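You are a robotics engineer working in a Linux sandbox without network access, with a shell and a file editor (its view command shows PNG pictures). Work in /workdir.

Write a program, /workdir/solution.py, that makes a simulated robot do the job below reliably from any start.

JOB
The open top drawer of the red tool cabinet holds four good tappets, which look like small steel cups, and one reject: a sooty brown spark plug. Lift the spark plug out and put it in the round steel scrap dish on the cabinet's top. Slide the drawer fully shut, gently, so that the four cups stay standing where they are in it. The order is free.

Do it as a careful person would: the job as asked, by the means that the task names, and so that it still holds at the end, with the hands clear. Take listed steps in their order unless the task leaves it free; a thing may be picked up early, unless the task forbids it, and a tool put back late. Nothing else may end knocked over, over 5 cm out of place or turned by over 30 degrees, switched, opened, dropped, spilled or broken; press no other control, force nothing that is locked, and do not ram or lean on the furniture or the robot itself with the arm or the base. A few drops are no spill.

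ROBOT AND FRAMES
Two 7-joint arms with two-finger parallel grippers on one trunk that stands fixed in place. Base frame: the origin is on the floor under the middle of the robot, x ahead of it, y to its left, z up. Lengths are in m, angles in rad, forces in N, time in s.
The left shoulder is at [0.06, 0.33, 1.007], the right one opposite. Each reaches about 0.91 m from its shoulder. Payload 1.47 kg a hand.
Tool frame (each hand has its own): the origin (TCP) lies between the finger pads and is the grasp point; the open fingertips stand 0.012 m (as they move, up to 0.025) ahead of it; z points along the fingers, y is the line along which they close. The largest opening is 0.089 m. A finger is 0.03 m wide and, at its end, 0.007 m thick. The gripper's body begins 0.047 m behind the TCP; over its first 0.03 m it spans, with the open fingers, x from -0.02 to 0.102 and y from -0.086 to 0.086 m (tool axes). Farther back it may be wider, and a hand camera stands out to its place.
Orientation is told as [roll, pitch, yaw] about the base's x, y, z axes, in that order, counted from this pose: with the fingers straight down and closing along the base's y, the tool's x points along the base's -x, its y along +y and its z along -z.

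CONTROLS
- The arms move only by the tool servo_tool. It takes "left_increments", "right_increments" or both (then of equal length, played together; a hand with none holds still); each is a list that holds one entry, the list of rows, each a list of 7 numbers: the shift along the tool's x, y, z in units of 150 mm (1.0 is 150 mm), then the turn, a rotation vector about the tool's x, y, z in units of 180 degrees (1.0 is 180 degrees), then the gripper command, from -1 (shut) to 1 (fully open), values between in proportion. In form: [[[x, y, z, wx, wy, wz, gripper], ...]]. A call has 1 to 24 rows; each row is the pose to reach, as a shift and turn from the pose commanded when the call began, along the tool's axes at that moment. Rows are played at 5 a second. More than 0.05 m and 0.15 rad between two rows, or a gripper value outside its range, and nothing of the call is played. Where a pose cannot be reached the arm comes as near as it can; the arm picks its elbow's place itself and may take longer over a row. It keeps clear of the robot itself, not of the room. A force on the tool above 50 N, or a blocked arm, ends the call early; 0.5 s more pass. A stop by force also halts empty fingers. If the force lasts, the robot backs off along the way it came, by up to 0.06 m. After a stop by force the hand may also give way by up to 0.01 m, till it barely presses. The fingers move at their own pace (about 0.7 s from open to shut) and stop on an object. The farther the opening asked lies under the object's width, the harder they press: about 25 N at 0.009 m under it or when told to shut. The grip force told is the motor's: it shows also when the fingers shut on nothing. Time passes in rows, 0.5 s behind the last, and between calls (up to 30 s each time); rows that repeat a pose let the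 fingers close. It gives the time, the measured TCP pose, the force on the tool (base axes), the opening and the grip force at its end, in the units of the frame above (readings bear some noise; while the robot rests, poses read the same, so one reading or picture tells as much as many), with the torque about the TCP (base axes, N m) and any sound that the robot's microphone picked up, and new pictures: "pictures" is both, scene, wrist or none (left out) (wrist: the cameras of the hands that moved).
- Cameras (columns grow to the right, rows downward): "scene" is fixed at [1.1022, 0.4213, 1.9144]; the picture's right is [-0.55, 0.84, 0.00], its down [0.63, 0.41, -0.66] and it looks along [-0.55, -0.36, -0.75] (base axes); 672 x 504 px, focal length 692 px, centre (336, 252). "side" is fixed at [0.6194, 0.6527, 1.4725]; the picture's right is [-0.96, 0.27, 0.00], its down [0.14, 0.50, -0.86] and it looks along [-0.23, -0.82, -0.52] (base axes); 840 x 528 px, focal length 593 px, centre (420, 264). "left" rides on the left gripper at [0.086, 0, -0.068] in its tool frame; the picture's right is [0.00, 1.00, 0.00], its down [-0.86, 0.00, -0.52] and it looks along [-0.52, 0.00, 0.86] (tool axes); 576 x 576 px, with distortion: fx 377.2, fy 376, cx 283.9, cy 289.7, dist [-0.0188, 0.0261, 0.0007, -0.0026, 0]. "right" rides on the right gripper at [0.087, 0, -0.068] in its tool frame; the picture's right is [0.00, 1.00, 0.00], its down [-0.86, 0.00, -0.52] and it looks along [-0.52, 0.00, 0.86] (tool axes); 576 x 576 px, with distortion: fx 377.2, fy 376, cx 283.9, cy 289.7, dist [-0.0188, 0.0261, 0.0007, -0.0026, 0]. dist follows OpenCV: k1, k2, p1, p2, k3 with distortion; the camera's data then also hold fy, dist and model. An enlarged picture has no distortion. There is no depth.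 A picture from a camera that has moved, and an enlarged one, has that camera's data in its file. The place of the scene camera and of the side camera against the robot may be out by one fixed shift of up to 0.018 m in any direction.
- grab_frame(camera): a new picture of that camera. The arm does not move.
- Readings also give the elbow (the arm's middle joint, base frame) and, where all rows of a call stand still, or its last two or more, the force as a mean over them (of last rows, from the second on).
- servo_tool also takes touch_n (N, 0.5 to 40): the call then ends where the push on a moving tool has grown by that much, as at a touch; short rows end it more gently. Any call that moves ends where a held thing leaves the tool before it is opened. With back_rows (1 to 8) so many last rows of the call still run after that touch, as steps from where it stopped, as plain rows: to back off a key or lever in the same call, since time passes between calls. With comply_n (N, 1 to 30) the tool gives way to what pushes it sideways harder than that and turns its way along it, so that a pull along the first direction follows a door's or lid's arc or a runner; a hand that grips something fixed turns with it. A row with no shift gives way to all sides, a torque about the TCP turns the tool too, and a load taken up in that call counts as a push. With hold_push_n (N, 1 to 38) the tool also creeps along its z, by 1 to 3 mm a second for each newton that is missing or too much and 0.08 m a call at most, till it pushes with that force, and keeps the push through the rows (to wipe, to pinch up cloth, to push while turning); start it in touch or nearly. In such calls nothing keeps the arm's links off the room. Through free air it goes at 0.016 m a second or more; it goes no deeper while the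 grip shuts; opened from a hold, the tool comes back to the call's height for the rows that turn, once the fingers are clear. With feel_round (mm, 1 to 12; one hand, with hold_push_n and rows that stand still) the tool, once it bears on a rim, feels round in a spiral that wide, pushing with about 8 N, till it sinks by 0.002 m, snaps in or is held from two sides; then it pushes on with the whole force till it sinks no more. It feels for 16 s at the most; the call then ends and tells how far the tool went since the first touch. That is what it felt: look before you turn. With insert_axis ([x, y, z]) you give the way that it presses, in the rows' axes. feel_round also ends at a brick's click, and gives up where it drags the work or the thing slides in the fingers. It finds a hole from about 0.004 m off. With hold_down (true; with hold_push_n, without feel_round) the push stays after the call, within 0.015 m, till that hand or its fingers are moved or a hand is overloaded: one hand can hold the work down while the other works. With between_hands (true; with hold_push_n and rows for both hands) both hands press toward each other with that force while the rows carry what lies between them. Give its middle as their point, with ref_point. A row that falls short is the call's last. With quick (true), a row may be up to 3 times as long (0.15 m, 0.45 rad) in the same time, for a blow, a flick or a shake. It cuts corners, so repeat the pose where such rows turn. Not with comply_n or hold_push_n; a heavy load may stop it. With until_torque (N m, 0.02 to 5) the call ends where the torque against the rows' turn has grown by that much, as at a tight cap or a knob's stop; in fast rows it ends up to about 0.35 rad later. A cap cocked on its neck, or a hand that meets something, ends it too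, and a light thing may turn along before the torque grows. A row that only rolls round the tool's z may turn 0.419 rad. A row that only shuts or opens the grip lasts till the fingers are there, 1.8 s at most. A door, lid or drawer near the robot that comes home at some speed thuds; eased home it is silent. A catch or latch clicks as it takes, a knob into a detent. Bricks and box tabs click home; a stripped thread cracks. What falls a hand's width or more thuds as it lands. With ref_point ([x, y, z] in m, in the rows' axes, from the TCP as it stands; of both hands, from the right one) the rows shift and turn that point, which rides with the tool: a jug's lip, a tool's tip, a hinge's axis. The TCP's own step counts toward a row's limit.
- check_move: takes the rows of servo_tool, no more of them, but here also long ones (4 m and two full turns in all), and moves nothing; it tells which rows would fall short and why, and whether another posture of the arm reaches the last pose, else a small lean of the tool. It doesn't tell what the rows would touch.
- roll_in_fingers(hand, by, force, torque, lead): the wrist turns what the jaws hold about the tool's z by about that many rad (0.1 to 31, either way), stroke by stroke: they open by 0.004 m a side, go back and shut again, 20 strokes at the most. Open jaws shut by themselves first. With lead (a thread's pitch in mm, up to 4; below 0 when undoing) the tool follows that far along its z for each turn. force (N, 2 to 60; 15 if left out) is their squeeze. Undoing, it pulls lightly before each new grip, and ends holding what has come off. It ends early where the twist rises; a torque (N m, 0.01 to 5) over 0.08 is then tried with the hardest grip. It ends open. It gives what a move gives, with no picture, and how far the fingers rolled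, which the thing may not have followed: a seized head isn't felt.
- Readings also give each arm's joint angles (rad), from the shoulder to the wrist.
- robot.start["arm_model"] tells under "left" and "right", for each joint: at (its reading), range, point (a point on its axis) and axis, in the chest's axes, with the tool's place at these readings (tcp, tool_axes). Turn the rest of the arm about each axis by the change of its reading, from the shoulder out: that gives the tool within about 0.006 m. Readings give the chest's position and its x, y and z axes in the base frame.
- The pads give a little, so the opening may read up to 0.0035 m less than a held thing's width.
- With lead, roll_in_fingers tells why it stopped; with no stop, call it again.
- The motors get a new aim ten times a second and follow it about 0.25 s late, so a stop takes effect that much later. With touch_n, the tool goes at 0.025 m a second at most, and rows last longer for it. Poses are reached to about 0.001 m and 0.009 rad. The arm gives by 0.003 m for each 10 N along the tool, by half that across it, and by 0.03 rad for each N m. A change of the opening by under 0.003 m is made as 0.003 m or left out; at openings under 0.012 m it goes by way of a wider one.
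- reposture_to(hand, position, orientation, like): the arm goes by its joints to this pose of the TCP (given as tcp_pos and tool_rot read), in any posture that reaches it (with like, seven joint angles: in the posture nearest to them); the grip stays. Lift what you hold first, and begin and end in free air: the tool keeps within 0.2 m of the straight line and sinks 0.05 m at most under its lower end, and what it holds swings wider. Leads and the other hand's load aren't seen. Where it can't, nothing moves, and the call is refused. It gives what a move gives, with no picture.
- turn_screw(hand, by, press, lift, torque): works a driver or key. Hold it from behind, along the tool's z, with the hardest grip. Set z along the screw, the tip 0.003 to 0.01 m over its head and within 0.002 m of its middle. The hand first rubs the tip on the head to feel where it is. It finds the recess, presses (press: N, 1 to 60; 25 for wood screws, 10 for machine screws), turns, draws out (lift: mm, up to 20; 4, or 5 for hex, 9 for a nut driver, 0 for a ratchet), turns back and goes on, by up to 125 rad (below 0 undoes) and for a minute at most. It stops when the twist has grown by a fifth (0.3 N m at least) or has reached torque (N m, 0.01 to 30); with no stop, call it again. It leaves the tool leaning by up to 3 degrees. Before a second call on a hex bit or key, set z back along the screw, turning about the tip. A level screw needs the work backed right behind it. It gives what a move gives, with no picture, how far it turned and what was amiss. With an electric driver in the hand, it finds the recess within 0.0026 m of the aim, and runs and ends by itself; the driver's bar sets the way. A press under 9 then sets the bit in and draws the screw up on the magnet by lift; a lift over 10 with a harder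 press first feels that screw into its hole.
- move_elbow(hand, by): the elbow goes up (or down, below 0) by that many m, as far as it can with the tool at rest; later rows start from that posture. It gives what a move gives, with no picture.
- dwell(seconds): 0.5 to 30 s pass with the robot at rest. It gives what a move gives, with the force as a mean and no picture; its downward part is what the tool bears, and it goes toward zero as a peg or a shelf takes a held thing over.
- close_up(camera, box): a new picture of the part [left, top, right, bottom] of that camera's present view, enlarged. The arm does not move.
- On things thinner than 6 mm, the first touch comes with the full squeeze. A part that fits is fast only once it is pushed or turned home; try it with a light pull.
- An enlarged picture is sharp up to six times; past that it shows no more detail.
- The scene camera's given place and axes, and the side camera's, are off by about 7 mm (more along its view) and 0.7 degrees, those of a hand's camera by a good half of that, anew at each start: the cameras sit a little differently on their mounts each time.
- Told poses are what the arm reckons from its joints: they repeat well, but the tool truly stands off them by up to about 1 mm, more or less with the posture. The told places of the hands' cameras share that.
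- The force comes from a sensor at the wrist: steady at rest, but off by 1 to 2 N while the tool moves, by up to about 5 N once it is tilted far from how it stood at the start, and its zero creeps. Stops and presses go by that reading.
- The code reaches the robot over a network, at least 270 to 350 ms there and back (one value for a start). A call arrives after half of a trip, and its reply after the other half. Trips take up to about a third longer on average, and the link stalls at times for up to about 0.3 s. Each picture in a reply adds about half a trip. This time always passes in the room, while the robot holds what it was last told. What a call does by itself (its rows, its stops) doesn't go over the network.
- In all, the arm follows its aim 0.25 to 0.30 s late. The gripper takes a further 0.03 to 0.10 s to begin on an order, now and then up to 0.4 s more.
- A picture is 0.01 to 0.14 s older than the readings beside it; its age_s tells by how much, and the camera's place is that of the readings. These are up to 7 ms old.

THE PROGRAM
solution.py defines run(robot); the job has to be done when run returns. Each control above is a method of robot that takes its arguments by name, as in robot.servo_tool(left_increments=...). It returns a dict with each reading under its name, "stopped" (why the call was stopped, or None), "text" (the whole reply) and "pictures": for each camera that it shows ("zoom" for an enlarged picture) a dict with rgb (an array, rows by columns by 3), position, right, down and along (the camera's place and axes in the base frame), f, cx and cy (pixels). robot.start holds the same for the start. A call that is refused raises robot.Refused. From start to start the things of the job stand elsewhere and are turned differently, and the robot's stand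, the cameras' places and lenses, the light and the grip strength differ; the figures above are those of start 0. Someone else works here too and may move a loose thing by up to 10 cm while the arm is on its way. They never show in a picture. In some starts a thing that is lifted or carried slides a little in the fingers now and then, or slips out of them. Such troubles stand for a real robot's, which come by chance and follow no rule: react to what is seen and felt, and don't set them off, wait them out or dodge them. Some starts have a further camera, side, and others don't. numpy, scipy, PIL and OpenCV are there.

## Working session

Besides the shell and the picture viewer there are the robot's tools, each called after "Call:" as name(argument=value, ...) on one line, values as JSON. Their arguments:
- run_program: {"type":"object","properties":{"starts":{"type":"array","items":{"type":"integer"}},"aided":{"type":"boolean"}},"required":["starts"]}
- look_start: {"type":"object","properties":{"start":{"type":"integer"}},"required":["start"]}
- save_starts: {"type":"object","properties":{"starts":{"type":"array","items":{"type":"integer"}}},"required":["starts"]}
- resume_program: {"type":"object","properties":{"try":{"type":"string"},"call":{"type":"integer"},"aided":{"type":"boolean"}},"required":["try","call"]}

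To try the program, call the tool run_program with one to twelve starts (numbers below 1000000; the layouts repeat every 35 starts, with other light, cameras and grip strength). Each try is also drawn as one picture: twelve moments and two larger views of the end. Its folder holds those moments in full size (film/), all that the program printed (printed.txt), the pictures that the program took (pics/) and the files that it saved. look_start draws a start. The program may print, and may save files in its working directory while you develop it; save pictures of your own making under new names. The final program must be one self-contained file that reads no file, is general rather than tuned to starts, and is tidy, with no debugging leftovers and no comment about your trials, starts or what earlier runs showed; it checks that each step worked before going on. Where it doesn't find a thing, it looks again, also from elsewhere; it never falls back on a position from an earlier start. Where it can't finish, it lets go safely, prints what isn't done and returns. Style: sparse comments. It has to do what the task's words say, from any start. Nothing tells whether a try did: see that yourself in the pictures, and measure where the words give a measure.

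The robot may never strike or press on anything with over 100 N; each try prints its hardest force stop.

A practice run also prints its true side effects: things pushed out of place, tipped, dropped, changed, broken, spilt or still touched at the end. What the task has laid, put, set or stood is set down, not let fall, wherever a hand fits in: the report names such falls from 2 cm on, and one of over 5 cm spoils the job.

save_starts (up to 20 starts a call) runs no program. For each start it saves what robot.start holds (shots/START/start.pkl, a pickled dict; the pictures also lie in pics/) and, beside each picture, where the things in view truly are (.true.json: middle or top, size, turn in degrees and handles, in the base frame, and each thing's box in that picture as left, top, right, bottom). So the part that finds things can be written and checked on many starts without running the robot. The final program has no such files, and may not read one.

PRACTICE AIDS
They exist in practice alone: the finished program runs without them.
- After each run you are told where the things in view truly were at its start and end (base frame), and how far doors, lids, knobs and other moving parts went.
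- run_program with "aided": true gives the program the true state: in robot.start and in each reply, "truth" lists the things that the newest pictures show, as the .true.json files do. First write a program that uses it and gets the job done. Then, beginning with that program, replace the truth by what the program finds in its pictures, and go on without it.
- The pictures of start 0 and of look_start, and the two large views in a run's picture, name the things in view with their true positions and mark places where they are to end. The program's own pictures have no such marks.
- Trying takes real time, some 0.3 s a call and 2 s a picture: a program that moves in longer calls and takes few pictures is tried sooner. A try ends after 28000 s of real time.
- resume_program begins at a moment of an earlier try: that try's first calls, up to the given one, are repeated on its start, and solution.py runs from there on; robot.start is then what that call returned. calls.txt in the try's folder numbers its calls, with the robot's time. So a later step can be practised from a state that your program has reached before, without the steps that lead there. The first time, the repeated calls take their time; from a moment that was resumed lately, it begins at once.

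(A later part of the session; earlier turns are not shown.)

```bash
cd /workdir && wc -l src/*.py && cat build.sh && cat src/a_head.py src/b_see.py
```

```text
  205 src/a_head.py
  339 src/b_see.py
  259 src/c_plan.py
  486 src/d_act.py
   83 src/dbg.py
    1 src/kinds.py
   55 src/stage.py
 1428 total
#!/bin/bash
cd /workdir; cat src/a_head.py src/b_see.py src/c_plan.py src/d_act.py > solution.py
for f in "$@"; do cat src/$f.py >> solution.py; done
"""Put the spark plug from the tool cabinet's top drawer into the scrap dish and shut the drawer."""
import itertools
from collections import Counter
from contextlib import suppress
from dataclasses import dataclass, replace

import cv2
import numpy as np
from scipy import ndimage
from scipy.spatial.transform import Rotation

HANDS = ("left", "right")
UP = np.array([0.0, 0.0, 1.0])

# Cabinet frame: u points out of the front from the top's front edge, v along that edge, z is height.
DEPTH, HALF_WIDTH, RIM_WIDTH = 0.457, 0.338, 0.009
MAT_Z, RIM_Z = 0.960, 0.970
FLOOR_Z, SIDE_Z, SIDE_V, TRAVEL = 0.837, 0.912, 0.297, 0.375
PANEL_Z, PANEL_THICK, PANEL_V = 0.930, 0.016, 0.314
HANDLE_DEPTH, HANDLE_V = 0.034, 0.290
DISH_R, DISH_Z, DISH_FLOOR_R, DISH_FLOOR_Z = 0.074, 1.002, 0.062, 0.974
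NUT_R, NUT_HEIGHT, WASHER_HEIGHT, CLUTTER_HEIGHT = 0.010, 0.008, 0.002, 0.08
CUP_R, CUP_Z = 0.018, 0.863

# Plug sections as (from, to, radius) along its axis, from the middle of the steel body to the thread.
INSULATOR, BODY, THREAD = (-0.044, -0.009, 0.0058), (-0.009, 0.009, 0.0105), (0.009, 0.029, 0.007)
TERMINAL = (-0.053, -0.044, 0.003)
PLUG_R, PLUG_MIDDLE, HEXAGON, HEXAGON_WIDTH = 0.0105, -0.012, -0.005, 0.024

PAD_HALF, WIDE_OPEN = 0.0153, 0.089


class Trouble(Exception):
    """A step could not be done or did not work."""


def unit(v):
    return v / np.linalg.norm(v, axis=-1, keepdims=True)


def apart(a, b):
    """The level distance between points."""
    return np.linalg.norm((a - b)[..., :2], axis=-1)


def level(angle):
    return np.stack([np.cos(angle), np.sin(angle), np.zeros_like(angle, float)], -1)


def wrap(angle):
    return (angle + np.pi) % (2 * np.pi) - np.pi


def turn(vector):
    return Rotation.from_rotvec(vector).as_matrix()


def upright(heading):
    """The tool pointing down with its x axis, the camera's side, at this heading."""
    return turn(np.multiply.outer(heading, UP)) @ np.diag([1.0, -1.0, -1.0])


def angle_between(a, b):
    return Rotation.from_matrix(a.T @ b).magnitude()


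def ramp(x, low, high):
    return np.clip((x - low) / (high - low), 0, 1)


def grid(*values):
    return np.array(list(itertools.product(*values)), float).T


def disc(radius):
    return cv2.getStructuringElement(cv2.MORPH_ELLIPSE, (2 * round(radius) + 1,) * 2)


@dataclass(frozen=True)
class Cabinet:
    x: float
    y: float
    yaw: float
    opening: float

    @property
    def out(self):
        return level(self.yaw)

    @property
    def across(self):
        return level(self.yaw + np.pi / 2)

    @property
    def front(self):
        return self.point(self.opening, 0, 0)

    def point(self, u, v, z):
        u, v, z = (np.asarray(c, float)[..., None] for c in (u, v, z))
        return [self.x, self.y, 0] + u * self.out + v * self.across + z * UP

    def local(self, points):
        d = points - np.array([self.x, self.y, 0])
        return d @ self.out, d @ self.across


@dataclass(frozen=True)
class Plug:
    body: np.ndarray
    axis: np.ndarray
    place: str
    score: float

    @property
    def middle(self):
        return self.body + PLUG_MIDDLE * self.axis

    def distance(self, point):
        along = np.clip((point - self.body) @ self.axis, TERMINAL[0], THREAD[1])
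        return apart(point, self.body + along * self.axis)


@dataclass(frozen=True)
class Pose:
    p: np.ndarray
    R: np.ndarray

    def shifted(self, by):
        return Pose(self.p + by, self.R)

    def at_height(self, z):
        return Pose(np.append(self.p[:2], z), self.R)

    def near(self, other, distance, angle):
        return np.linalg.norm(self.p - other.p) < distance and angle_between(self.R, other.R) < angle


@dataclass(frozen=True)
class Grasp:
    """A pose for the hand, its opening on the way in, and where the plug then lies in the tool frame."""
    pose: Pose
    width: float
    body: np.ndarray
    axis: np.ndarray
    cost: float


# ---------------------------------------------------------------- shapes

def box(xs, ys, zs, step=0.011):
    """Points on the faces of a box."""
    axes = [np.linspace(a, b, int(np.ceil(abs(b - a) / step)) + 1) for a, b in (xs, ys, zs)]
    points = np.stack(np.meshgrid(*axes), -1).reshape(-1, 3)
    return points[(np.isin(points[:, 0], xs) | np.isin(points[:, 1], ys) | np.isin(points[:, 2], zs))]


def fingertip(width):
    """How far the fingertips stand ahead of the TCP; they swing on an arc."""
    return float(np.interp(width, [0, 0.023, 0.045, 0.067, 0.089], [0.0245, 0.0245, 0.0228, 0.019, 0.012]))


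def finger_parts(width):
    half, tip = width / 2, fingertip(width)
    elbow_y = np.interp(width, [0, 0.045, 0.089], [0.054, 0.072, 0.086])
    elbow_z = np.interp(width, [0, 0.045, 0.089], [-0.036, -0.049, -0.067])
    link = np.linspace([0, half + 0.014, tip - 0.040], [0, elbow_y, elbow_z + 0.005], 6)
    link = np.vstack([link + [x, 0, z] for x in (-0.01, 0, 0.01) for z in (0, -0.02)])
    parts = [box((-PAD_HALF, PAD_HALF), (half, half + 0.007), (tip - 0.04, tip), 0.008),
             box((-0.014, 0.014), (half + 0.004, half + 0.014), (tip - 0.07, tip - 0.008)), link]
    return parts + [p * [1, -1, 1] for p in parts]


def shut_pads(rotations):
    return np.vstack(finger_parts(0)[::3]) @ np.swapaxes(rotations, 1, 2)


def finger_outline(width):
    """Points on the pads' outline as the hand camera sees it: (point, way along, way out) each."""
    half, tip, side = width / 2 + 0.0006, fingertip(width), PAD_HALF
    edges = [([side, half + 0.007, tip - 0.004], [side, half + 0.007, tip - 0.012], [0, 1, 0], 5),
             ([side - 0.0005, half + 0.0025, tip - 0.0005], [side - 0.0005, half + 0.005, tip - 0.0005], [1, 0, 1], 4),
             ([0.011, half, tip], [-0.011, half, tip], [0, -1, 0], 8),
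             ([-side, half, tip - 0.005], [-side, half, tip - 0.032], [0, -1, 0], 8)]
    rows = np.array([[point, unit(np.subtract(b, a)), out]
                     for a, b, out, count in edges for point in np.linspace(a, b, count)])
    return np.vstack([rows, rows * [1, -1, 1]])


def hand_points(width, camera):
    """The outline of a hand in its tool frame."""
    housing = box((-0.038, 0.038), (-0.052, 0.052), (-0.19, -0.047), 0.016)
    housing[:, 0] *= np.interp(housing[:, 2], [-0.152, -0.047], [1, 0.66])
    pack = box((-0.057, -0.032), (-0.02, 0.02), (-0.12, -0.081))
    lens = box((-0.014, 0.014), (-0.014, 0.014), (-0.028, 0.003)) @ turn([0, -0.55, 0]).T + camera
    strut = np.linspace([0.036, 0, -0.115], camera + [0, 0, -0.015], 7)
    return np.vstack(finger_parts(width) + [housing, pack, lens, strut])


def plug_points(body, axis):
    side = unit(np.cross(axis, [0.3, 0.9, 0.1]))
    ring = np.array([turn(axis * a) @ side for a in np.arange(8) * np.pi / 4])
    return np.vstack([body + s * axis + radius * ring for start, end, radius in (TERMINAL, INSULATOR, BODY, THREAD)
                      for s in np.linspace(start, end, 3)])


# ---------------------------------------------------------------- seeing

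class View:
    """A picture with its camera; hand tells whose camera it is, if it is not a fixed one."""

    def __init__(self, picture, hand=None):
        self.cam, self.hand = picture, hand
        self.position = np.asarray(picture["position"], float)
        self.axes = np.array([picture[k] for k in ("right", "down", "along")], float)
        self.log = np.log(cv2.GaussianBlur(np.float32(picture["rgb"]), (0, 0), 0.6) + 10)
        r, g, b = cv2.split(self.log)
        self.red = ramp(r - g - 0.8 * np.maximum(g - b, 0), 0.2, 0.65).astype(np.float32)
        self.grey = (r + g + b) / 3
        self.free = np.ones(r.shape, np.float32)

    def hide(self, parts):
        for part in parts:
            ahead = part[(part - self.position) @ self.axes[2] > 0.02]
            if len(ahead) > 2:
                cv2.fillConvexPoly(self.free, cv2.convexHull(np.int32(self.pixels(ahead, lens=False))), 0)
        self.free = cv2.erode(self.free, disc(6))

    def pixels(self, points, lens=True):
        d = (points - self.position) @ self.axes.T
        depth = np.maximum(d[..., 2], 1e-3)
        x, y = d[..., 0] / depth, d[..., 1] / depth
        if lens and "dist" in self.cam:
            k1, k2, p1, p2, k3 = self.cam["dist"]
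            x, y = np.clip(x, -1.2, 1.2), np.clip(y, -1.2, 1.2)
            r2 = x * x + y * y
            gain = 1 + np.clip(r2 * (k1 + r2 * (k2 + r2 * k3)), -0.15, 0.3)
            x, y = (x * gain + 2 * p1 * x * y + p2 * (r2 + 2 * x * x),
                    y * gain + 2 * p2 * x * y + p1 * (r2 + 2 * y * y))
        f = self.cam["f"]
        uv = np.stack([f * x + self.cam["cx"], self.cam.get("fy", f) * y + self.cam["cy"]], -1)
        return np.where(d[..., 2:] > 1e-3, np.clip(uv, -9999, 9999), -9999)

    def sample(self, image, points):
        """The image's values at a 2-D array of points, and which of them are in view."""
        uv = np.float32(self.pixels(points) - 0.5)
        seen = cv2.remap(self.free, uv, None, cv2.INTER_LINEAR) > 0.99
        return cv2.remap(image, uv, None, cv2.INTER_LINEAR, borderMode=cv2.BORDER_REPLICATE), seen


class Mount:
    """How far a hand camera sits from its told place, measured on the outline of the fingers."""
    SHIFTS = grid(*[np.arange(-0.011, 0.0111, 0.001)] * 2, np.arange(-0.022, 0.0221, 0.002)).T
    FINE = grid(*[np.arange(-0.0012, 0.00121, 0.0003)] * 2, np.arange(-0.003, 0.0031, 0.0005)).T

    def __init__(self):
        self.shift, self.shots = np.zeros(3), []
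        self.votes = -0.002 * np.sum((self.SHIFTS / [0.003, 0.003, 0.006]) ** 2, axis=1)

    def learn(self, view, pose, width):
        points, along, outward = np.moveaxis(finger_outline(width) @ pose.R.T, 1, 0)
        points = points + pose.p - view.position
        here = view.pixels(view.position + points)
        normal = unit(view.pixels(view.position + points + 0.001 * along) - here)[:, ::-1] * [1, -1]
        normal *= np.sign(np.sum(normal * (view.pixels(view.position + points + 0.001 * outward) - here), 1))[:, None]
        self.shots.append((view, points, normal))
        self.votes += self.contrast(*self.shots[-1], self.SHIFTS, 2.5)
        shifts = self.SHIFTS[np.argmax(self.votes)] + self.FINE
        self.shift = shifts[np.argmax(sum(self.contrast(*shot, shifts, 1.2) for shot in self.shots))]

    @staticmethod
    def contrast(view, points, normal, shifts, blur):
        uv = np.float32(view.pixels(view.position + points - (shifts @ view.axes)[:, None]) - 0.5)
        gy, gx = np.gradient(cv2.GaussianBlur(view.log, (0, 0), blur) * blur, axis=(0, 1))
        rise = sum(cv2.remap(g, uv, None, cv2.INTER_LINEAR) * n[:, None] for g, n in zip((gx, gy), normal.T))
        rise = np.maximum(rise.max(-1), 0)
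        return (rise / (rise + 0.08)).mean(1)


def plane(cabinet, us, vs, z, step):
    u, v = np.meshgrid(np.arange(*us, step), np.arange(*vs, step))
    return cabinet.point(u, v, z)


def patch(cabinet, centre, half, z, step):
    u, v = cabinet.local(centre)
    return plane(cabinet, (u - half, u + half), (v - half, v + half), z, step)


def correlate(image, kernel):
    return cv2.filter2D(np.float32(image), -1, np.float32(kernel), borderType=cv2.BORDER_CONSTANT)


def best_cell(score):
    return np.unravel_index(np.argmax(score), score.shape)


def drawer_evidence(views, cabinet):
    """The most likely opening, by the red panel with the bright handle ahead of it."""
    step = 0.002
    strip = plane(cabinet, (-0.04, TRAVEL + 0.08), (-0.27, 0.27), PANEL_Z, step)[::5]
    total = np.zeros(strip.shape[1])
    for view in views:
        red, seen = view.sample(view.red, strip)
        grey, _ = view.sample(view.grey, strip)
        bright = ramp(grey - np.median(view.grey), 0, 0.4) * (1 - red)
        panel = np.roll(ndimage.uniform_filter1d(red * seen, 5, axis=1), 4, axis=1)
        handle = np.roll(ndimage.uniform_filter1d(bright * seen, 11, axis=1), -7, axis=1)
        line = (panel * handle).mean(0)
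        total += ndimage.gaussian_filter1d(line, 2) if view.hand else 1.5 * ndimage.gaussian_filter1d(line, 7)
    k = np.argmax(total[10:-20]) + 10
    return total[k], -0.04 + k * step


def find_cabinet(views):
    """Search the room for the top: a red frame round a dark mat, with the drawer on the side toward the robot."""
    step = 0.008
    room = plane(Cabinet(0, 0, 0, 0), (-0.6, 1.6), (-1.5, 1.5), RIM_Z, step)
    rim, mat = np.zeros((2,) + room.shape[:2], np.float32)
    for view in views:
        red, seen = view.sample(cv2.dilate(view.red, disc(2)), room)
        colour, _ = view.sample(view.log, room)
        plain = (np.ptp(colour, axis=-1) < 0.3) & (colour.mean(-1) < np.log(115))
        rim += cv2.GaussianBlur(cv2.dilate(red * seen, disc(1 if view.hand else 2)), (0, 0), 1)
        mat += seen * (plain - 0.5 - 2 * red)
    k = np.arange(-54, 55) * step
    x, y = np.meshgrid(k, k)
    guesses = []
    for yaw in np.radians(np.arange(0, 180, 2.0)):
        u, v = x * np.cos(yaw) + y * np.sin(yaw), y * np.cos(yaw) - x * np.sin(yaw)
        inside = np.minimum(DEPTH / 2 - abs(u), HALF_WIDTH - abs(v))
        frame, middle = np.maximum(0, 1 - abs(inside - 0.004) / step), inside > 0.035
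        score = correlate(rim, frame / frame.sum()) + 0.7 * correlate(mat, middle / middle.sum())
        cell = best_cell(score)
        guesses.append((score[cell], yaw, room[cell]))
    score, yaw, centre = max(guesses, key=lambda g: g[0])
    front = yaw if centre @ level(yaw) < 0 else yaw + np.pi
    cabinet = Cabinet(*(centre + level(front) * DEPTH / 2)[:2], front, 0)
    evidence, opening = drawer_evidence(views, cabinet)
    if score < 0.5 or evidence < 0.08:
        return None
    return fit_cabinet(views, fit_cabinet(views, replace(cabinet, opening=opening)))


def red_edges(cabinet, eye):
    """Lines where the red paint ends as seen from the eye: (u, v, z, normal, belongs to the drawer)."""
    eye = np.array(cabinet.local(eye))
    long, short = np.arange(-0.31, 0.311, 0.01), np.arange(-DEPTH + 0.02, -0.019, 0.01)
    for normal, offset in (((1, 0), 0), ((-1, 0), DEPTH), ((0, 1), HALF_WIDTH), ((0, -1), HALF_WIDTH)):
        normal = np.array(normal)
        within = eye @ normal < offset - RIM_WIDTH
        lines = [(offset - RIM_WIDTH, MAT_Z if within else RIM_Z, -normal)]
        if within:
            lines.append((offset, RIM_Z, normal))
        for distance, z, facing in lines:
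            u, v = (distance * normal[0] + 0 * long, long) if normal[0] else (short, distance * normal[1] + 0 * short)
            yield u, v, z, facing, False
    along = long[abs(long) < HANDLE_V - 0.015]
    if cabinet.opening > 0.03 or eye[0] > 0:
        yield cabinet.opening + 0 * along, along, PANEL_Z - 0.002, np.array([1, 0]), True
    if cabinet.opening > 0.08 and eye[0] > cabinet.opening:
        yield cabinet.opening - PANEL_THICK + 0 * along, along, PANEL_Z, np.array([-1, 0]), True


def edge_offsets(views, cabinet, span):
    """How far the red edges are seen from where they should be: rows of (effects of the unknowns, offset, doubt, share)."""
    offsets = np.arange(-span - 0.003, span + 0.003, 0.0005)
    found = []
    for view in views:
        for u, v, z, (nu, nv), drawer in red_edges(cabinet, view.position):
            red, seen = view.sample(view.red, cabinet.point(u[:, None] + nu * offsets, v[:, None] + nv * offsets, z))
            drop = -ndimage.gaussian_filter1d(red, 3, axis=1, order=1) * ndimage.minimum_filter1d(seen, 11, axis=1)
            offset = offsets[np.argmax(drop, axis=1)]
            good = (drop.max(1) > 0.03) & (abs(offset) < span)
            ray = view.position - cabinet.point(u, v, z)
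            slant = np.hypot(1, ray @ (nu * cabinet.out + nv * cabinet.across) / ray[:, 2])
            doubt = slant * np.hypot(0.002, 0.006 * slant * ray[:, 2]) * (1 if view.hand else 2.5)
            columns = np.broadcast_arrays(nu, nv, nv * u - nu * v, nu * drawer, offset, doubt, 1 / max(good.sum(), 8))
            found.append(np.stack(columns, 1)[good])
    return np.vstack(found)


def fit_cabinet(views, cabinet):
    """Refine the pose and the opening on the red edges, trusting far and slanting sights less."""
    prior = np.array([[1, 0, 0, 0], [0, 1, 0, 0], [0, 0, 0.5, 0], [1, 0, 0, 1]]) / 0.008
    for span in (0.028, 0.01):
        found = edge_offsets(views, cabinet, span)
        effects, (offsets, doubts, shares) = found[:, :4], found[:, 4:].T
        change = np.zeros(4)
        for _ in range(5):
            weights = shares / doubts ** 2 / (1 + ((offsets - effects @ change) / (0.3 * span + doubts)) ** 2)
            change = np.linalg.solve(effects.T * weights @ effects + prior.T @ prior, effects.T * weights @ offsets)
        x, y, _ = cabinet.point(change[0], change[1], 0)
        cabinet = Cabinet(x, y, cabinet.yaw + change[2], cabinet.opening + change[3])
    return cabinet


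def ring_score(view, points, radius, step, visible=True):
    """For each point, how much of a circle round it is an edge from bright to dark."""
    grey, seen = view.sample(view.grey, points)
    seen = cv2.erode(np.uint8(seen & visible), disc(2))
    grey = cv2.GaussianBlur(grey, (0, 0), 1.2)
    gy, gx = np.gradient(grey)
    size = np.hypot(gx, gy) + 0.03
    k = np.arange(-round(radius / step) - 3, round(radius / step) + 4)
    x, y = np.meshgrid(k, k)
    r = np.hypot(x, y) + 1e-6
    ring = np.exp(-0.5 * (r - radius / step) ** 2)
    ring /= ring.sum()
    edge = -correlate(gx / size * seen, ring * x / r) - correlate(gy / size * seen, ring * y / r)
    return edge / np.maximum(correlate(seen, ring), 0.55)


def find_dish(view, cabinet):
    step = 0.002
    points = plane(cabinet, (-DEPTH - 0.06, 0.06), (-HALF_WIDTH - 0.06, HALF_WIDTH + 0.06), DISH_Z, step)
    score = ring_score(view, points, DISH_R, step)
    u, v = cabinet.local(points)
    score[(u > -0.02) | (u < 0.02 - DEPTH) | (abs(v) > HALF_WIDTH - 0.02)] = 0
    cell = best_cell(score)
    return points[cell], score[cell]


def find_clutter(views, cabinet, dish):
    """Points of the top that other things stand on."""
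    points = plane(cabinet, (0.03 - DEPTH, -0.03), (0.03 - HALF_WIDTH, HALF_WIDTH - 0.03), MAT_Z + 0.035, 0.004)
    away = apart(points, dish) > DISH_R + 0.05
    covered, bare = np.zeros((2,) + away.shape)
    for view in views:
        colour, seen = view.sample(view.log, points)
        red, _ = view.sample(view.red, points)
        u, v = cabinet.local(points + (points - view.position) * 0.035 / (view.position[2] - points[..., 2:]))
        seen &= away & (abs(u + DEPTH / 2) < DEPTH / 2 - 0.03) & (abs(v) < HALF_WIDTH - 0.03)
        if seen.sum() > 300:
            odd = ((colour - np.percentile(colour[seen], 35, axis=0)).max(-1) > 0.5) & (red < 0.3) & seen
            odd = cv2.dilate(cv2.morphologyEx(np.uint8(odd), cv2.MORPH_OPEN, disc(1)), disc(5)) > 0
            covered += odd * (2 if view.hand else 1)
            bare += seen & ~odd
    return points[(covered >= 2) & (bare == 0)]


def open_to(view, cabinet, points):
    """Which points of the drawer are not hidden from the view by the cabinet."""
    rise = (view.position - points) / (view.position[2] - points[..., 2:])
    u_rim, _ = cabinet.local(points + rise * (RIM_Z - points[..., 2:]))
    u_panel, _ = cabinet.local(points + rise * (PANEL_Z - points[..., 2:]))
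    _, v_side = cabinet.local(points + rise * (SIDE_Z - points[..., 2:]))
    return (u_rim > 0) & (u_panel > 0) & (u_panel < cabinet.opening - PANEL_THICK) & (abs(v_side) < SIDE_V + 0.01)


def inside_dish(view, points, dish, radius):
    """Which points lie within this radius in the dish and are not hidden by its wall."""
    at_rim = points + (view.position - points) * (DISH_Z - points[..., 2:]) / (view.position[2] - points[..., 2:])
    return (apart(points, dish) < radius) & (apart(at_rim, dish) < DISH_R - 0.005)


def find_nuts(view, cabinet, dish):
    """Points of the dish's floor where a nut may lie: round a dark hole, or out of sight."""
    step = 0.001
    points = patch(cabinet, dish, DISH_R, DISH_FLOOR_Z + NUT_HEIGHT / 2, step)
    grey, seen = view.sample(view.grey, points)
    seen &= inside_dish(view, points, dish, DISH_R)
    floor = seen & (apart(points, dish) < DISH_FLOOR_R - 0.008)
    holes = floor & (cv2.morphologyEx(grey, cv2.MORPH_BLACKHAT, disc(0.005 / step)) > 0.68)
    return points[(cv2.dilate(np.uint8(holes), disc(NUT_R / step)) > 0) | ~seen]


def find_cups(view, cabinet):
    step = 0.001
    points = plane(cabinet, (-0.06, cabinet.opening + 0.01), (-PANEL_V, PANEL_V), CUP_Z, step)
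    score = ring_score(view, points, CUP_R, step, open_to(view, cabinet, points))
    peaks = (score > 0.5) & (score == cv2.dilate(score, disc(1.9 * CUP_R / step)))
    return list(points[peaks])


def plug_kernels(angle, step):
    k = np.arange(-round(0.056 / step), round(0.056 / step) + 1) * step
    x, y = np.meshgrid(k, k)
    s, t = x * np.cos(angle) + y * np.sin(angle), abs(y * np.cos(angle) - x * np.sin(angle))

    def section(start, end, radius):
        return ramp(np.minimum(np.minimum(s - start, end - s), radius - t), -step / 2, step / 2)

    body, insulator, thread = section(*BODY), section(*INSULATOR), section(*THREAD)
    around = section(-0.05, 0.02, 0.018) - section(-0.046, -0.008, 0.008) - section(-0.011, 0.011, 0.013)
    return [m / m.sum() for m in (body, insulator, thread, np.maximum(around, 0))]


def match_plug(view, cabinet, points, allowed, step, on_steel):
    """The best match of a rusty body between a cream insulator and a dark thread: (body, axis, score)."""
    colour, seen = view.sample(view.log, points)
    seen &= allowed
    if seen.sum() < 500:
        return None
    colour = colour - np.median(colour[seen], axis=0)
    r, g, b = cv2.split(colour)
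    rust = ramp(r - g, 0.12, 0.35) * ramp(g - b - 0.25 * (r - g), 0, 0.1) * seen
    cream = ramp(np.minimum(r - b, 1.6 * (g - b)), 0.05, 0.2) * (1 - ramp(r - g, 0.3, 0.5)) * seen
    seeds = cv2.blur(np.float32(rust), (round(0.014 / step),) * 2)
    cells = np.argwhere((seeds > 0.2) & (seeds == cv2.dilate(seeds, disc(0.008 / step))))
    cells = sorted(cells, key=lambda c: -seeds[tuple(c)])[:8]
    pad, reach = round(0.056 / step), round(0.007 / step)
    warm = np.maximum(rust, cream)
    pale, soot = np.maximum(warm, ramp(g, 0.1, 0.6) * seen), ramp(-g, 0.45, 0.8) * (1 - warm) * seen
    layers = [np.pad(np.float32(m), pad + reach) for m in (rust, cream, warm, pale, soot)]

    def attempt(cell, angle):
        size = 2 * (pad + reach) + 1
        rust, cream, warm, pale, soot = (m[cell[0]:cell[0] + size, cell[1]:cell[1] + size] for m in layers)
        body, insulator, thread, around = np.float32(plug_kernels(angle, step))

        def mean(image, kernel):
            return np.maximum(cv2.matchTemplate(image, kernel, cv2.TM_CCORR), 0)

        colours = np.sqrt(mean(rust, body) * mean(cream, insulator))
        if on_steel:
            score = np.sqrt(np.sqrt(colours) * np.maximum(mean(soot, thread) - mean(soot, around), 0))
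        else:
            score = colours - mean(warm, around) - 0.3 * mean(pale, thread)
        shift = best_cell(score)
        return score[shift], angle, tuple(np.clip(cell + shift - reach, 0, np.array(seen.shape) - 1))

    tries = [attempt(cell, angle) for cell in cells for angle in np.radians(np.arange(0, 360, 12.0))]
    if not tries:
        return None
    _, angle, cell = max(tries)
    score, angle, cell = max(attempt(np.array(cell), angle + a) for a in np.radians(np.arange(-9, 10, 1.5)))
    return points[cell], level(cabinet.yaw + angle), score


def find_plug(view, cabinet, place, dish):
    step = 0.001
    if place == "drawer":
        points = plane(cabinet, (-0.15, cabinet.opening), (-PANEL_V, PANEL_V), FLOOR_Z + PLUG_R, step)
        allowed = open_to(view, cabinet, points)
    elif place == "dish":
        points = patch(cabinet, dish, 0.09, DISH_FLOOR_Z + PLUG_R + 0.002, step)
        allowed = inside_dish(view, points, dish, DISH_R - 0.008)
    else:
        points = plane(cabinet, (-DEPTH, 0), (-HALF_WIDTH, HALF_WIDTH), MAT_Z + PLUG_R, step)
        allowed = apart(points, dish) > DISH_R
    match = match_plug(view, cabinet, points, allowed, step, place == "dish")
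    return match and Plug(match[0], match[1], place, match[2])
```

```bash
cd /workdir && cat src/c_plan.py
```

```text
# ---------------------------------------------------------------- planning

SUPPORT = {"drawer": FLOOR_Z, "top": MAT_Z, "dish": DISH_FLOOR_Z}
TIGHT, FAIR, ROOMY = 0.004, 0.008, 0.014
PLAY, RUN_UP, NUDGE, HOVER_Z = 0.008, 0.028, 0.05, DISH_Z + 0.06


class Terrain:
    """The heights of all that a hand may meet, widened sideways by a margin."""
    STEP, CORNER = 0.002, np.array([-0.52, -0.46])

    def __init__(self, cabinet, dish, cups, clutter, nuts):
        self.cabinet = cabinet
        u, v = np.meshgrid(np.arange(self.CORNER[0], 0.5, self.STEP), np.arange(self.CORNER[1], 0.46, self.STEP))
        opening, side = cabinet.opening, abs(v)
        height = np.zeros(u.shape, np.float32)
        height[(u < HANDLE_DEPTH) & (side < HALF_WIDTH)] = FLOOR_Z
        height[(u < opening) & (side < PANEL_V)] = SIDE_Z
        height[(u < opening) & (side < SIDE_V)] = FLOOR_Z
        height[(u > opening - PANEL_THICK - 0.005) & (u < opening + HANDLE_DEPTH) & (side < PANEL_V)] = PANEL_Z
        height[(u < 0) & (side < HALF_WIDTH)] = RIM_Z
        height[(u < -RIM_WIDTH) & (u > RIM_WIDTH - DEPTH) & (side < HALF_WIDTH - RIM_WIDTH)] = MAT_Z
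        height[u < -DEPTH] = 3  # the wall behind

        def distance(point):
            pu, pv = cabinet.local(point)
            return np.hypot(u - pu, v - pv)

        for cup in cups:
            height = np.maximum(height, CUP_Z * (distance(cup) < CUP_R + 0.001))
        if len(clutter):
            height[self.cells(clutter)] = MAT_Z + CLUTTER_HEIGHT
        r = distance(dish)
        bowl = np.interp(r, [DISH_FLOOR_R, DISH_R - 0.003], [DISH_FLOOR_Z + WASHER_HEIGHT, DISH_Z])
        height = np.float32(np.where(r < DISH_R + 0.002, bowl, height))
        scrap = np.float32(r < DISH_R) * (DISH_FLOOR_Z + NUT_HEIGHT)
        if nuts is not None:
            taken = np.zeros_like(scrap)
            taken[self.cells(nuts)] = 1
            scrap *= taken
        self.maps = {margin: np.maximum(cv2.dilate(height, disc(margin / self.STEP)), scrap)
                     for margin in (0, TIGHT, FAIR, ROOMY)}

    def cells(self, points):
        u, v = self.cabinet.local(points)
        return (np.clip(np.rint((v - self.CORNER[1]) / self.STEP).astype(int), 0, 459),
                np.clip(np.rint((u - self.CORNER[0]) / self.STEP).astype(int), 0, 509))

    def gap(self, positions, rotations, points, margin):
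        """How far each pose of the tool could sink before one of its points touches."""
        gaps = []
        for k in range(0, len(positions), 200):
            placed = positions[k:k + 200, None] + points @ np.swapaxes(rotations[k:k + 200], 1, 2)
            gaps.append((placed[..., 2] - self.maps[margin][self.cells(placed)]).min(1))
        return np.concatenate(gaps) if gaps else np.zeros(0)

    def room(self, points, support):
        """How far the points lie from all that stands on this support; below 0 inside it."""
        bare = abs(self.maps[0] - support) < 0.004
        return (ndimage.distance_transform_edt(bare) - ndimage.distance_transform_edt(~bare))[self.cells(points)] * self.STEP

    def clear(self, path, points, margin, gap=0.0):
        return self.gap(np.array([q.p for q in path]), np.array([q.R for q in path]), points, margin).min() > gap


class Reach:
    """What one arm can reach. Twist is the camera side's heading, counted from away from the shoulder."""
    SPARE, TWIST, NEAR = 0.008, 2.9, 0.26

    def __init__(self, model, chest):
        joints, tcp, tool = (np.array(model[k]) for k in ("point", "tcp", "tool_axes"))
        self.shoulder = chest + joints[1]
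        self.length = np.linalg.norm(joints[3] - joints[1]) + np.linalg.norm(joints[5] - joints[3])
        self.back = (tcp - joints[5]) @ tool[:, 2]
        self.aside = np.linalg.norm(np.cross(tcp - joints[5], tool[:, 2]))
        self.twist_sign = -np.sign(model["axis"][6] @ tool[:, 2])
        self.failed = []

    def bearing(self, p):
        return np.arctan2(p[..., 1] - self.shoulder[1], p[..., 0] - self.shoulder[0])

    def radius(self, p):
        return apart(p, self.shoulder)

    def slack(self, p, R):
        d = p - self.back * R[..., 2] - self.shoulder
        axial, radial = np.sum(d * R[..., 2], -1), np.linalg.norm(np.cross(d, R[..., 2]), axis=-1)
        return self.length - np.hypot(axial, radial - self.aside)

    def split(self, p, R):
        """The tool's tilt from straight down, as a rotation vector, and its twist."""
        axis = np.cross(-UP, R[..., 2])
        sine = np.linalg.norm(axis, axis=-1, keepdims=True)
        tilt = axis * np.arctan2(sine, -R[..., 2, 2:]) / np.maximum(sine, 1e-9)
        flat = turn(-tilt) @ R
        return tilt, wrap(np.arctan2(flat[..., 1, 0], flat[..., 0, 0]) - self.bearing(p))

    def cost(self, p, R):
        slack, twist = self.slack(p, R), abs(self.split(p, R)[1])
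        possible = (slack > self.SPARE) & (twist < np.pi - 0.02) & (self.radius(p) > self.NEAR)
        cost = ramp(slack, 0.03, 0) + 2 * ramp(twist, self.TWIST - 0.2, np.pi)
        for pose in self.failed:
            cost += 3 * (apart(p, pose.p) < 0.04) * (np.sum(R * pose.R, axis=(-2, -1)) > 1 + 2 * np.cos(0.3))
        return np.where(possible, cost, np.inf)

    def stretched(self, pose):
        """The pose with the fingers leaning outward as far as it takes to reach it."""
        leans = np.radians(np.arange(0, 70, 0.5))
        R = turn(np.outer(leans, level(self.bearing(pose.p) - np.pi / 2))) @ pose.R
        reached = self.slack(pose.p, R) >= self.SPARE - 0.002
        if not reached.any():
            raise Trouble("a place is out of reach")
        return Pose(pose.p, R[np.argmax(reached)])

    def path(self, start, goal, twist=None, fine=0.004):
        """Close poses along a straight line, turning the way round that the last joint allows."""
        (tilt0, twist0), (tilt1, twist1) = self.split(start.p, start.R), self.split(goal.p, goal.R)
        if twist is not None:
            twist0 = twist + wrap(twist0 - twist)
        if abs(wrap(twist1 - twist0)) < 0.4 and abs(twist0 + wrap(twist1 - twist0)) < np.pi + 0.2:
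            twist1 = twist0 + wrap(twist1 - twist0)
        angle = abs(twist1 - twist0) + np.linalg.norm(tilt1 - tilt0)
        poses = []
        for k in np.linspace(0, 1, 2 + int(max(np.linalg.norm(goal.p - start.p), angle / 5) / fine)):
            p = start.p + k * (goal.p - start.p)
            least = min(self.NEAR, self.radius(start.p), self.radius(goal.p))
            p = p + level(self.bearing(p)) * max(0, least - self.radius(p))
            R = turn(tilt0 + k * (tilt1 - tilt0)) @ upright(self.bearing(p) + twist0 + k * (twist1 - twist0))
            poses.append(self.stretched(Pose(p, R)))
        return poses


def plan_grasps(arm, terrain, plug):
    """Ways to take the plug across its axis, the best first. Station is where along it the pads' middle comes."""
    sense, skew, lean, roll, station, width = grid(
        (1, -1), np.radians([0, -12, 12, -24, 24]), np.radians(np.arange(-24, 25, 4)), np.radians(np.arange(-12, 13, 4)),
        HEXAGON + np.array([0, -0.005, 0.005, -0.009, 0.009, 0.022, -0.022, 0.032]), (0.044, 0.034, 0.026))
    heading = np.arctan2(sense * plug.axis[1], sense * plug.axis[0]) + skew
    R = upright(heading) @ Rotation.from_euler("YX", np.stack([lean, roll], 1)).as_matrix()
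    offset, thin = sense * (HEXAGON - station), abs(station) > BODY[1] + PAD_HALF
    tip = fingertip(HEXAGON_WIDTH)
    corner = PAD_HALF * abs(R[:, 2, 0]) + (width / 2 + 0.007) * abs(R[:, 2, 1]) - tip * R[:, 2, 2]
    depth = (PLUG_R - 0.001 - corner - offset * R[:, 2, 0]) / R[:, 2, 2]
    held = np.stack([offset, 0 * offset, depth], 1)
    hexagon = plug.body + HEXAGON * plug.axis
    hexagon[2] = SUPPORT[plug.place] + PLUG_R
    p = hexagon - np.einsum("nij,nj->ni", R, held)
    bite = tip - depth + (abs(offset) > PAD_HALF) * offset * R[:, 2, 0]
    cost = ((0.0095 - np.minimum(bite, 0.0095)) / 0.002 + 0.8 * np.minimum((offset / 0.009) ** 2, 5) + 0.5 * thin
            + 8 * abs(skew) + 70 * (0.044 - width) + arm.reach.cost(p, R))
    cost[(bite < 0.0045) | (width < 0.03) & (~thin | (abs(skew) > 0.3))] = np.inf
    for opening in np.unique(width):
        points = arm.points(opening)
        for margin, price in ((TIGHT, np.inf), (FAIR, 2.5), (ROOMY, 1)):
            chosen = np.flatnonzero((width == opening) & np.isfinite(cost))
            cost[chosen[terrain.gap(p[chosen], R[chosen], points, margin) < 0]] += price
    grasps, tried = {}, Counter()
    for k in np.argsort(cost)[:np.isfinite(cost).sum()]:
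        kind = (sense[k], round(lean[k] / np.radians(8)), np.sign(roll[k]))
        tried[kind] += 1
        if kind not in grasps and tried[kind] <= 4 and len(grasps) < 8:
            axis = unit(plug.axis @ R[k] * [1, 0, 1])
            grasp = Grasp(Pose(p[k], R[k]), width[k], held[k] - HEXAGON * axis, axis, cost[k])
            if can_rise(arm, terrain, grasp.pose, grasp.width):
                grasps[kind] = grasp
    return list(grasps.values())


def can_rise(arm, terrain, pose, width):
    try:
        path = arm.reach.path(pose, pose.at_height(HOVER_Z), fine=0.012)
    except Trouble:
        return False
    return terrain.clear(path, arm.points(width), TIGHT, -0.001)


def plan_nudge(arm, terrain, plug):
    """A push with the shut fingers that brings the plug to a freer or nearer place: (cost, start, end), or None."""
    floor, headings = SUPPORT[plug.place], np.radians(np.arange(0, 360, 15))
    outline, shifts = plug_points(plug.body, plug.axis), NUDGE * level(headings)
    room = terrain.room(outline + np.multiply.outer(np.linspace(0, 1, 9), shifts)[:, :, None], floor).min(2)
    gains = (np.minimum(room[-1], 0.04) - np.minimum(room[0], 0.04)
             - 4 * np.maximum(np.minimum(room[0], 0.01) - room.min(0), 0)
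             + max(arm.reach.radius(plug.body), 0.68) - np.maximum(arm.reach.radius(plug.body + shifts), 0.68))
    side, lean, roll = grid(np.arange(4) * np.pi / 2, *[np.radians(np.arange(-45, 46, 15))] * 2)
    points, plans = arm.points(0), []
    for heading, gain in zip(headings[gains > 0.004], gains[gains > 0.004]):
        way, across = level(heading), level(heading + np.pi / 2)
        R = upright(heading + side) @ Rotation.from_euler("YX", np.stack([lean, roll], 1)).as_matrix()
        pads = shut_pads(R)
        bottom = pads[..., 2].min(1)
        low = pads[..., 2] < bottom[:, None] + PLUG_R
        tail = ((outline - plug.body) @ way)[abs((outline - plug.body) @ across) < 0.02].min()
        start = (plug.body + np.outer(tail - 0.008 - np.where(low, pads @ way, -1).max(1), way)
                 - np.outer(np.average(pads @ across, 1, low), across))
        start[:, 2] = floor + 0.002 - bottom
        stroke = (NUDGE + 0.008) * way
        lift = np.max([0.002 - terrain.gap(start + k * stroke, R, points, TIGHT) for k in (0, 0.3, 0.6, 1)], axis=0)
        start[:, 2] += lift
        cost = (-200 * gain + 3 * np.hypot(lean, roll) + 300 * lift + abs(np.cos(side))
                + arm.reach.cost(start, R) + arm.reach.cost(start + stroke, R))
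        cost[lift > 0.011] = np.inf
        for k in np.argsort(cost)[:min(3, np.isfinite(cost).sum())]:
            plans.append((cost[k], Pose(start[k], R[k]), Pose(start[k] + stroke, R[k])))
    plans.sort(key=lambda plan: plan[0])
    return next((plan for plan in plans if all(can_rise(arm, terrain, pose, 0) for pose in plan[1:])), None)


def plan_release(arm, terrain, grasp, spots, prices, support):
    """The pose that lays the plug lowest at one of the spots: (cost, pose), or None."""
    twist, outward, sideways = grid(np.radians(np.arange(-165, 166, 15)), np.radians(np.arange(-8, 57, 4)),
                                    np.radians(np.arange(-16, 17, 4)))
    swing = abs(twist - arm.reach.split(arm.pose.p, arm.pose.R)[1] if arm.holds()
                else twist - arm.reach.split(grasp.pose.p, grasp.pose.R)[1])
    middle = grasp.body + PLUG_MIDDLE * grasp.axis
    options = []
    for spot, price in zip(spots, prices):
        bearing = arm.reach.bearing(spot)
        tilt = np.outer(outward, level(bearing - np.pi / 2)) + np.outer(sideways, level(bearing))
        R = turn(tilt) @ upright(bearing + twist)
        p = np.append(spot[:2], support + PLUG_R) - R @ middle
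        slope, tilt = abs((R @ grasp.axis)[:, 2]), np.linalg.norm(tilt, axis=1)
        cost = price + 0.25 * swing + tilt + 2 * slope
        guess = cost + arm.reach.cost(p, R) + 8 * slope + 5 * tilt
        k = np.argsort(guess)[:min(100, np.isfinite(guess).sum())]
        options.append((p[k], R[k], cost[k]))
    p, R, cost = (np.concatenate(part) for part in zip(*options))
    if not len(cost):
        return None
    resting = -terrain.gap(p, R, plug_points(grasp.body, grasp.axis), FAIR)
    height = 0.001 + np.maximum(resting, -terrain.gap(p, R, arm.points(HEXAGON_WIDTH + PLAY), FAIR))
    p[:, 2] += height
    cost += (height + resting) / 0.004 + 2 * (height > 0.018) + arm.reach.cost(p, R)
    cost[height > 0.035] = np.inf
    k = np.argmin(cost)
    return (cost[k], Pose(p[k], R[k])) if np.isfinite(cost[k]) else None


def plan_stroke(arm, before, after, way):
    """Where the shut fingers meet the drawer to slide it from one terrain to the other: (cost, pose), or None."""
    cabinet = before.cabinet
    stroke = (after.cabinet.opening - cabinet.opening) * cabinet.out
    v, skew, lean, roll = grid(np.arange(-0.2, 0.21, 0.05), np.radians([0, -20, 20, -40, 40]),
                               np.radians([0, 10, 20, 30]) * (way < 0), np.radians([0, -15, 15, -30, 30]))
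    R = turn(np.outer(lean, cabinet.across) + np.outer(roll, cabinet.out)) @ upright(cabinet.yaw + skew)
    pads = shut_pads(R)
    z = PANEL_Z - 0.021 - pads[..., 2].min(1)
    lead = np.where(pads[..., 2] + z[:, None] < PANEL_Z, way * pads @ cabinet.out, -1).max(1)
    face = cabinet.opening + (HANDLE_DEPTH if way < 0 else -PANEL_THICK - 0.005)
    p = cabinet.point(face - way * lead, v, z)
    off = -way * (FAIR + 0.006) * cabinet.out
    cost = (5 * abs(v) + 2 * abs(skew) + 3 * abs(roll) + 2 * abs(lean - np.radians(10))
            + arm.reach.cost(p + 2 * off, R) + arm.reach.cost(p + stroke - off, R))
    for terrain, at in ((before, p + off), (before, p + 2 * off), (after, p + stroke + off)):
        cost[terrain.gap(at, R, arm.points(0), FAIR) < 0.004] = np.inf
    k = np.argmin(cost)
    return (cost[k], Pose(p[k], R[k])) if np.isfinite(cost[k]) else None
```

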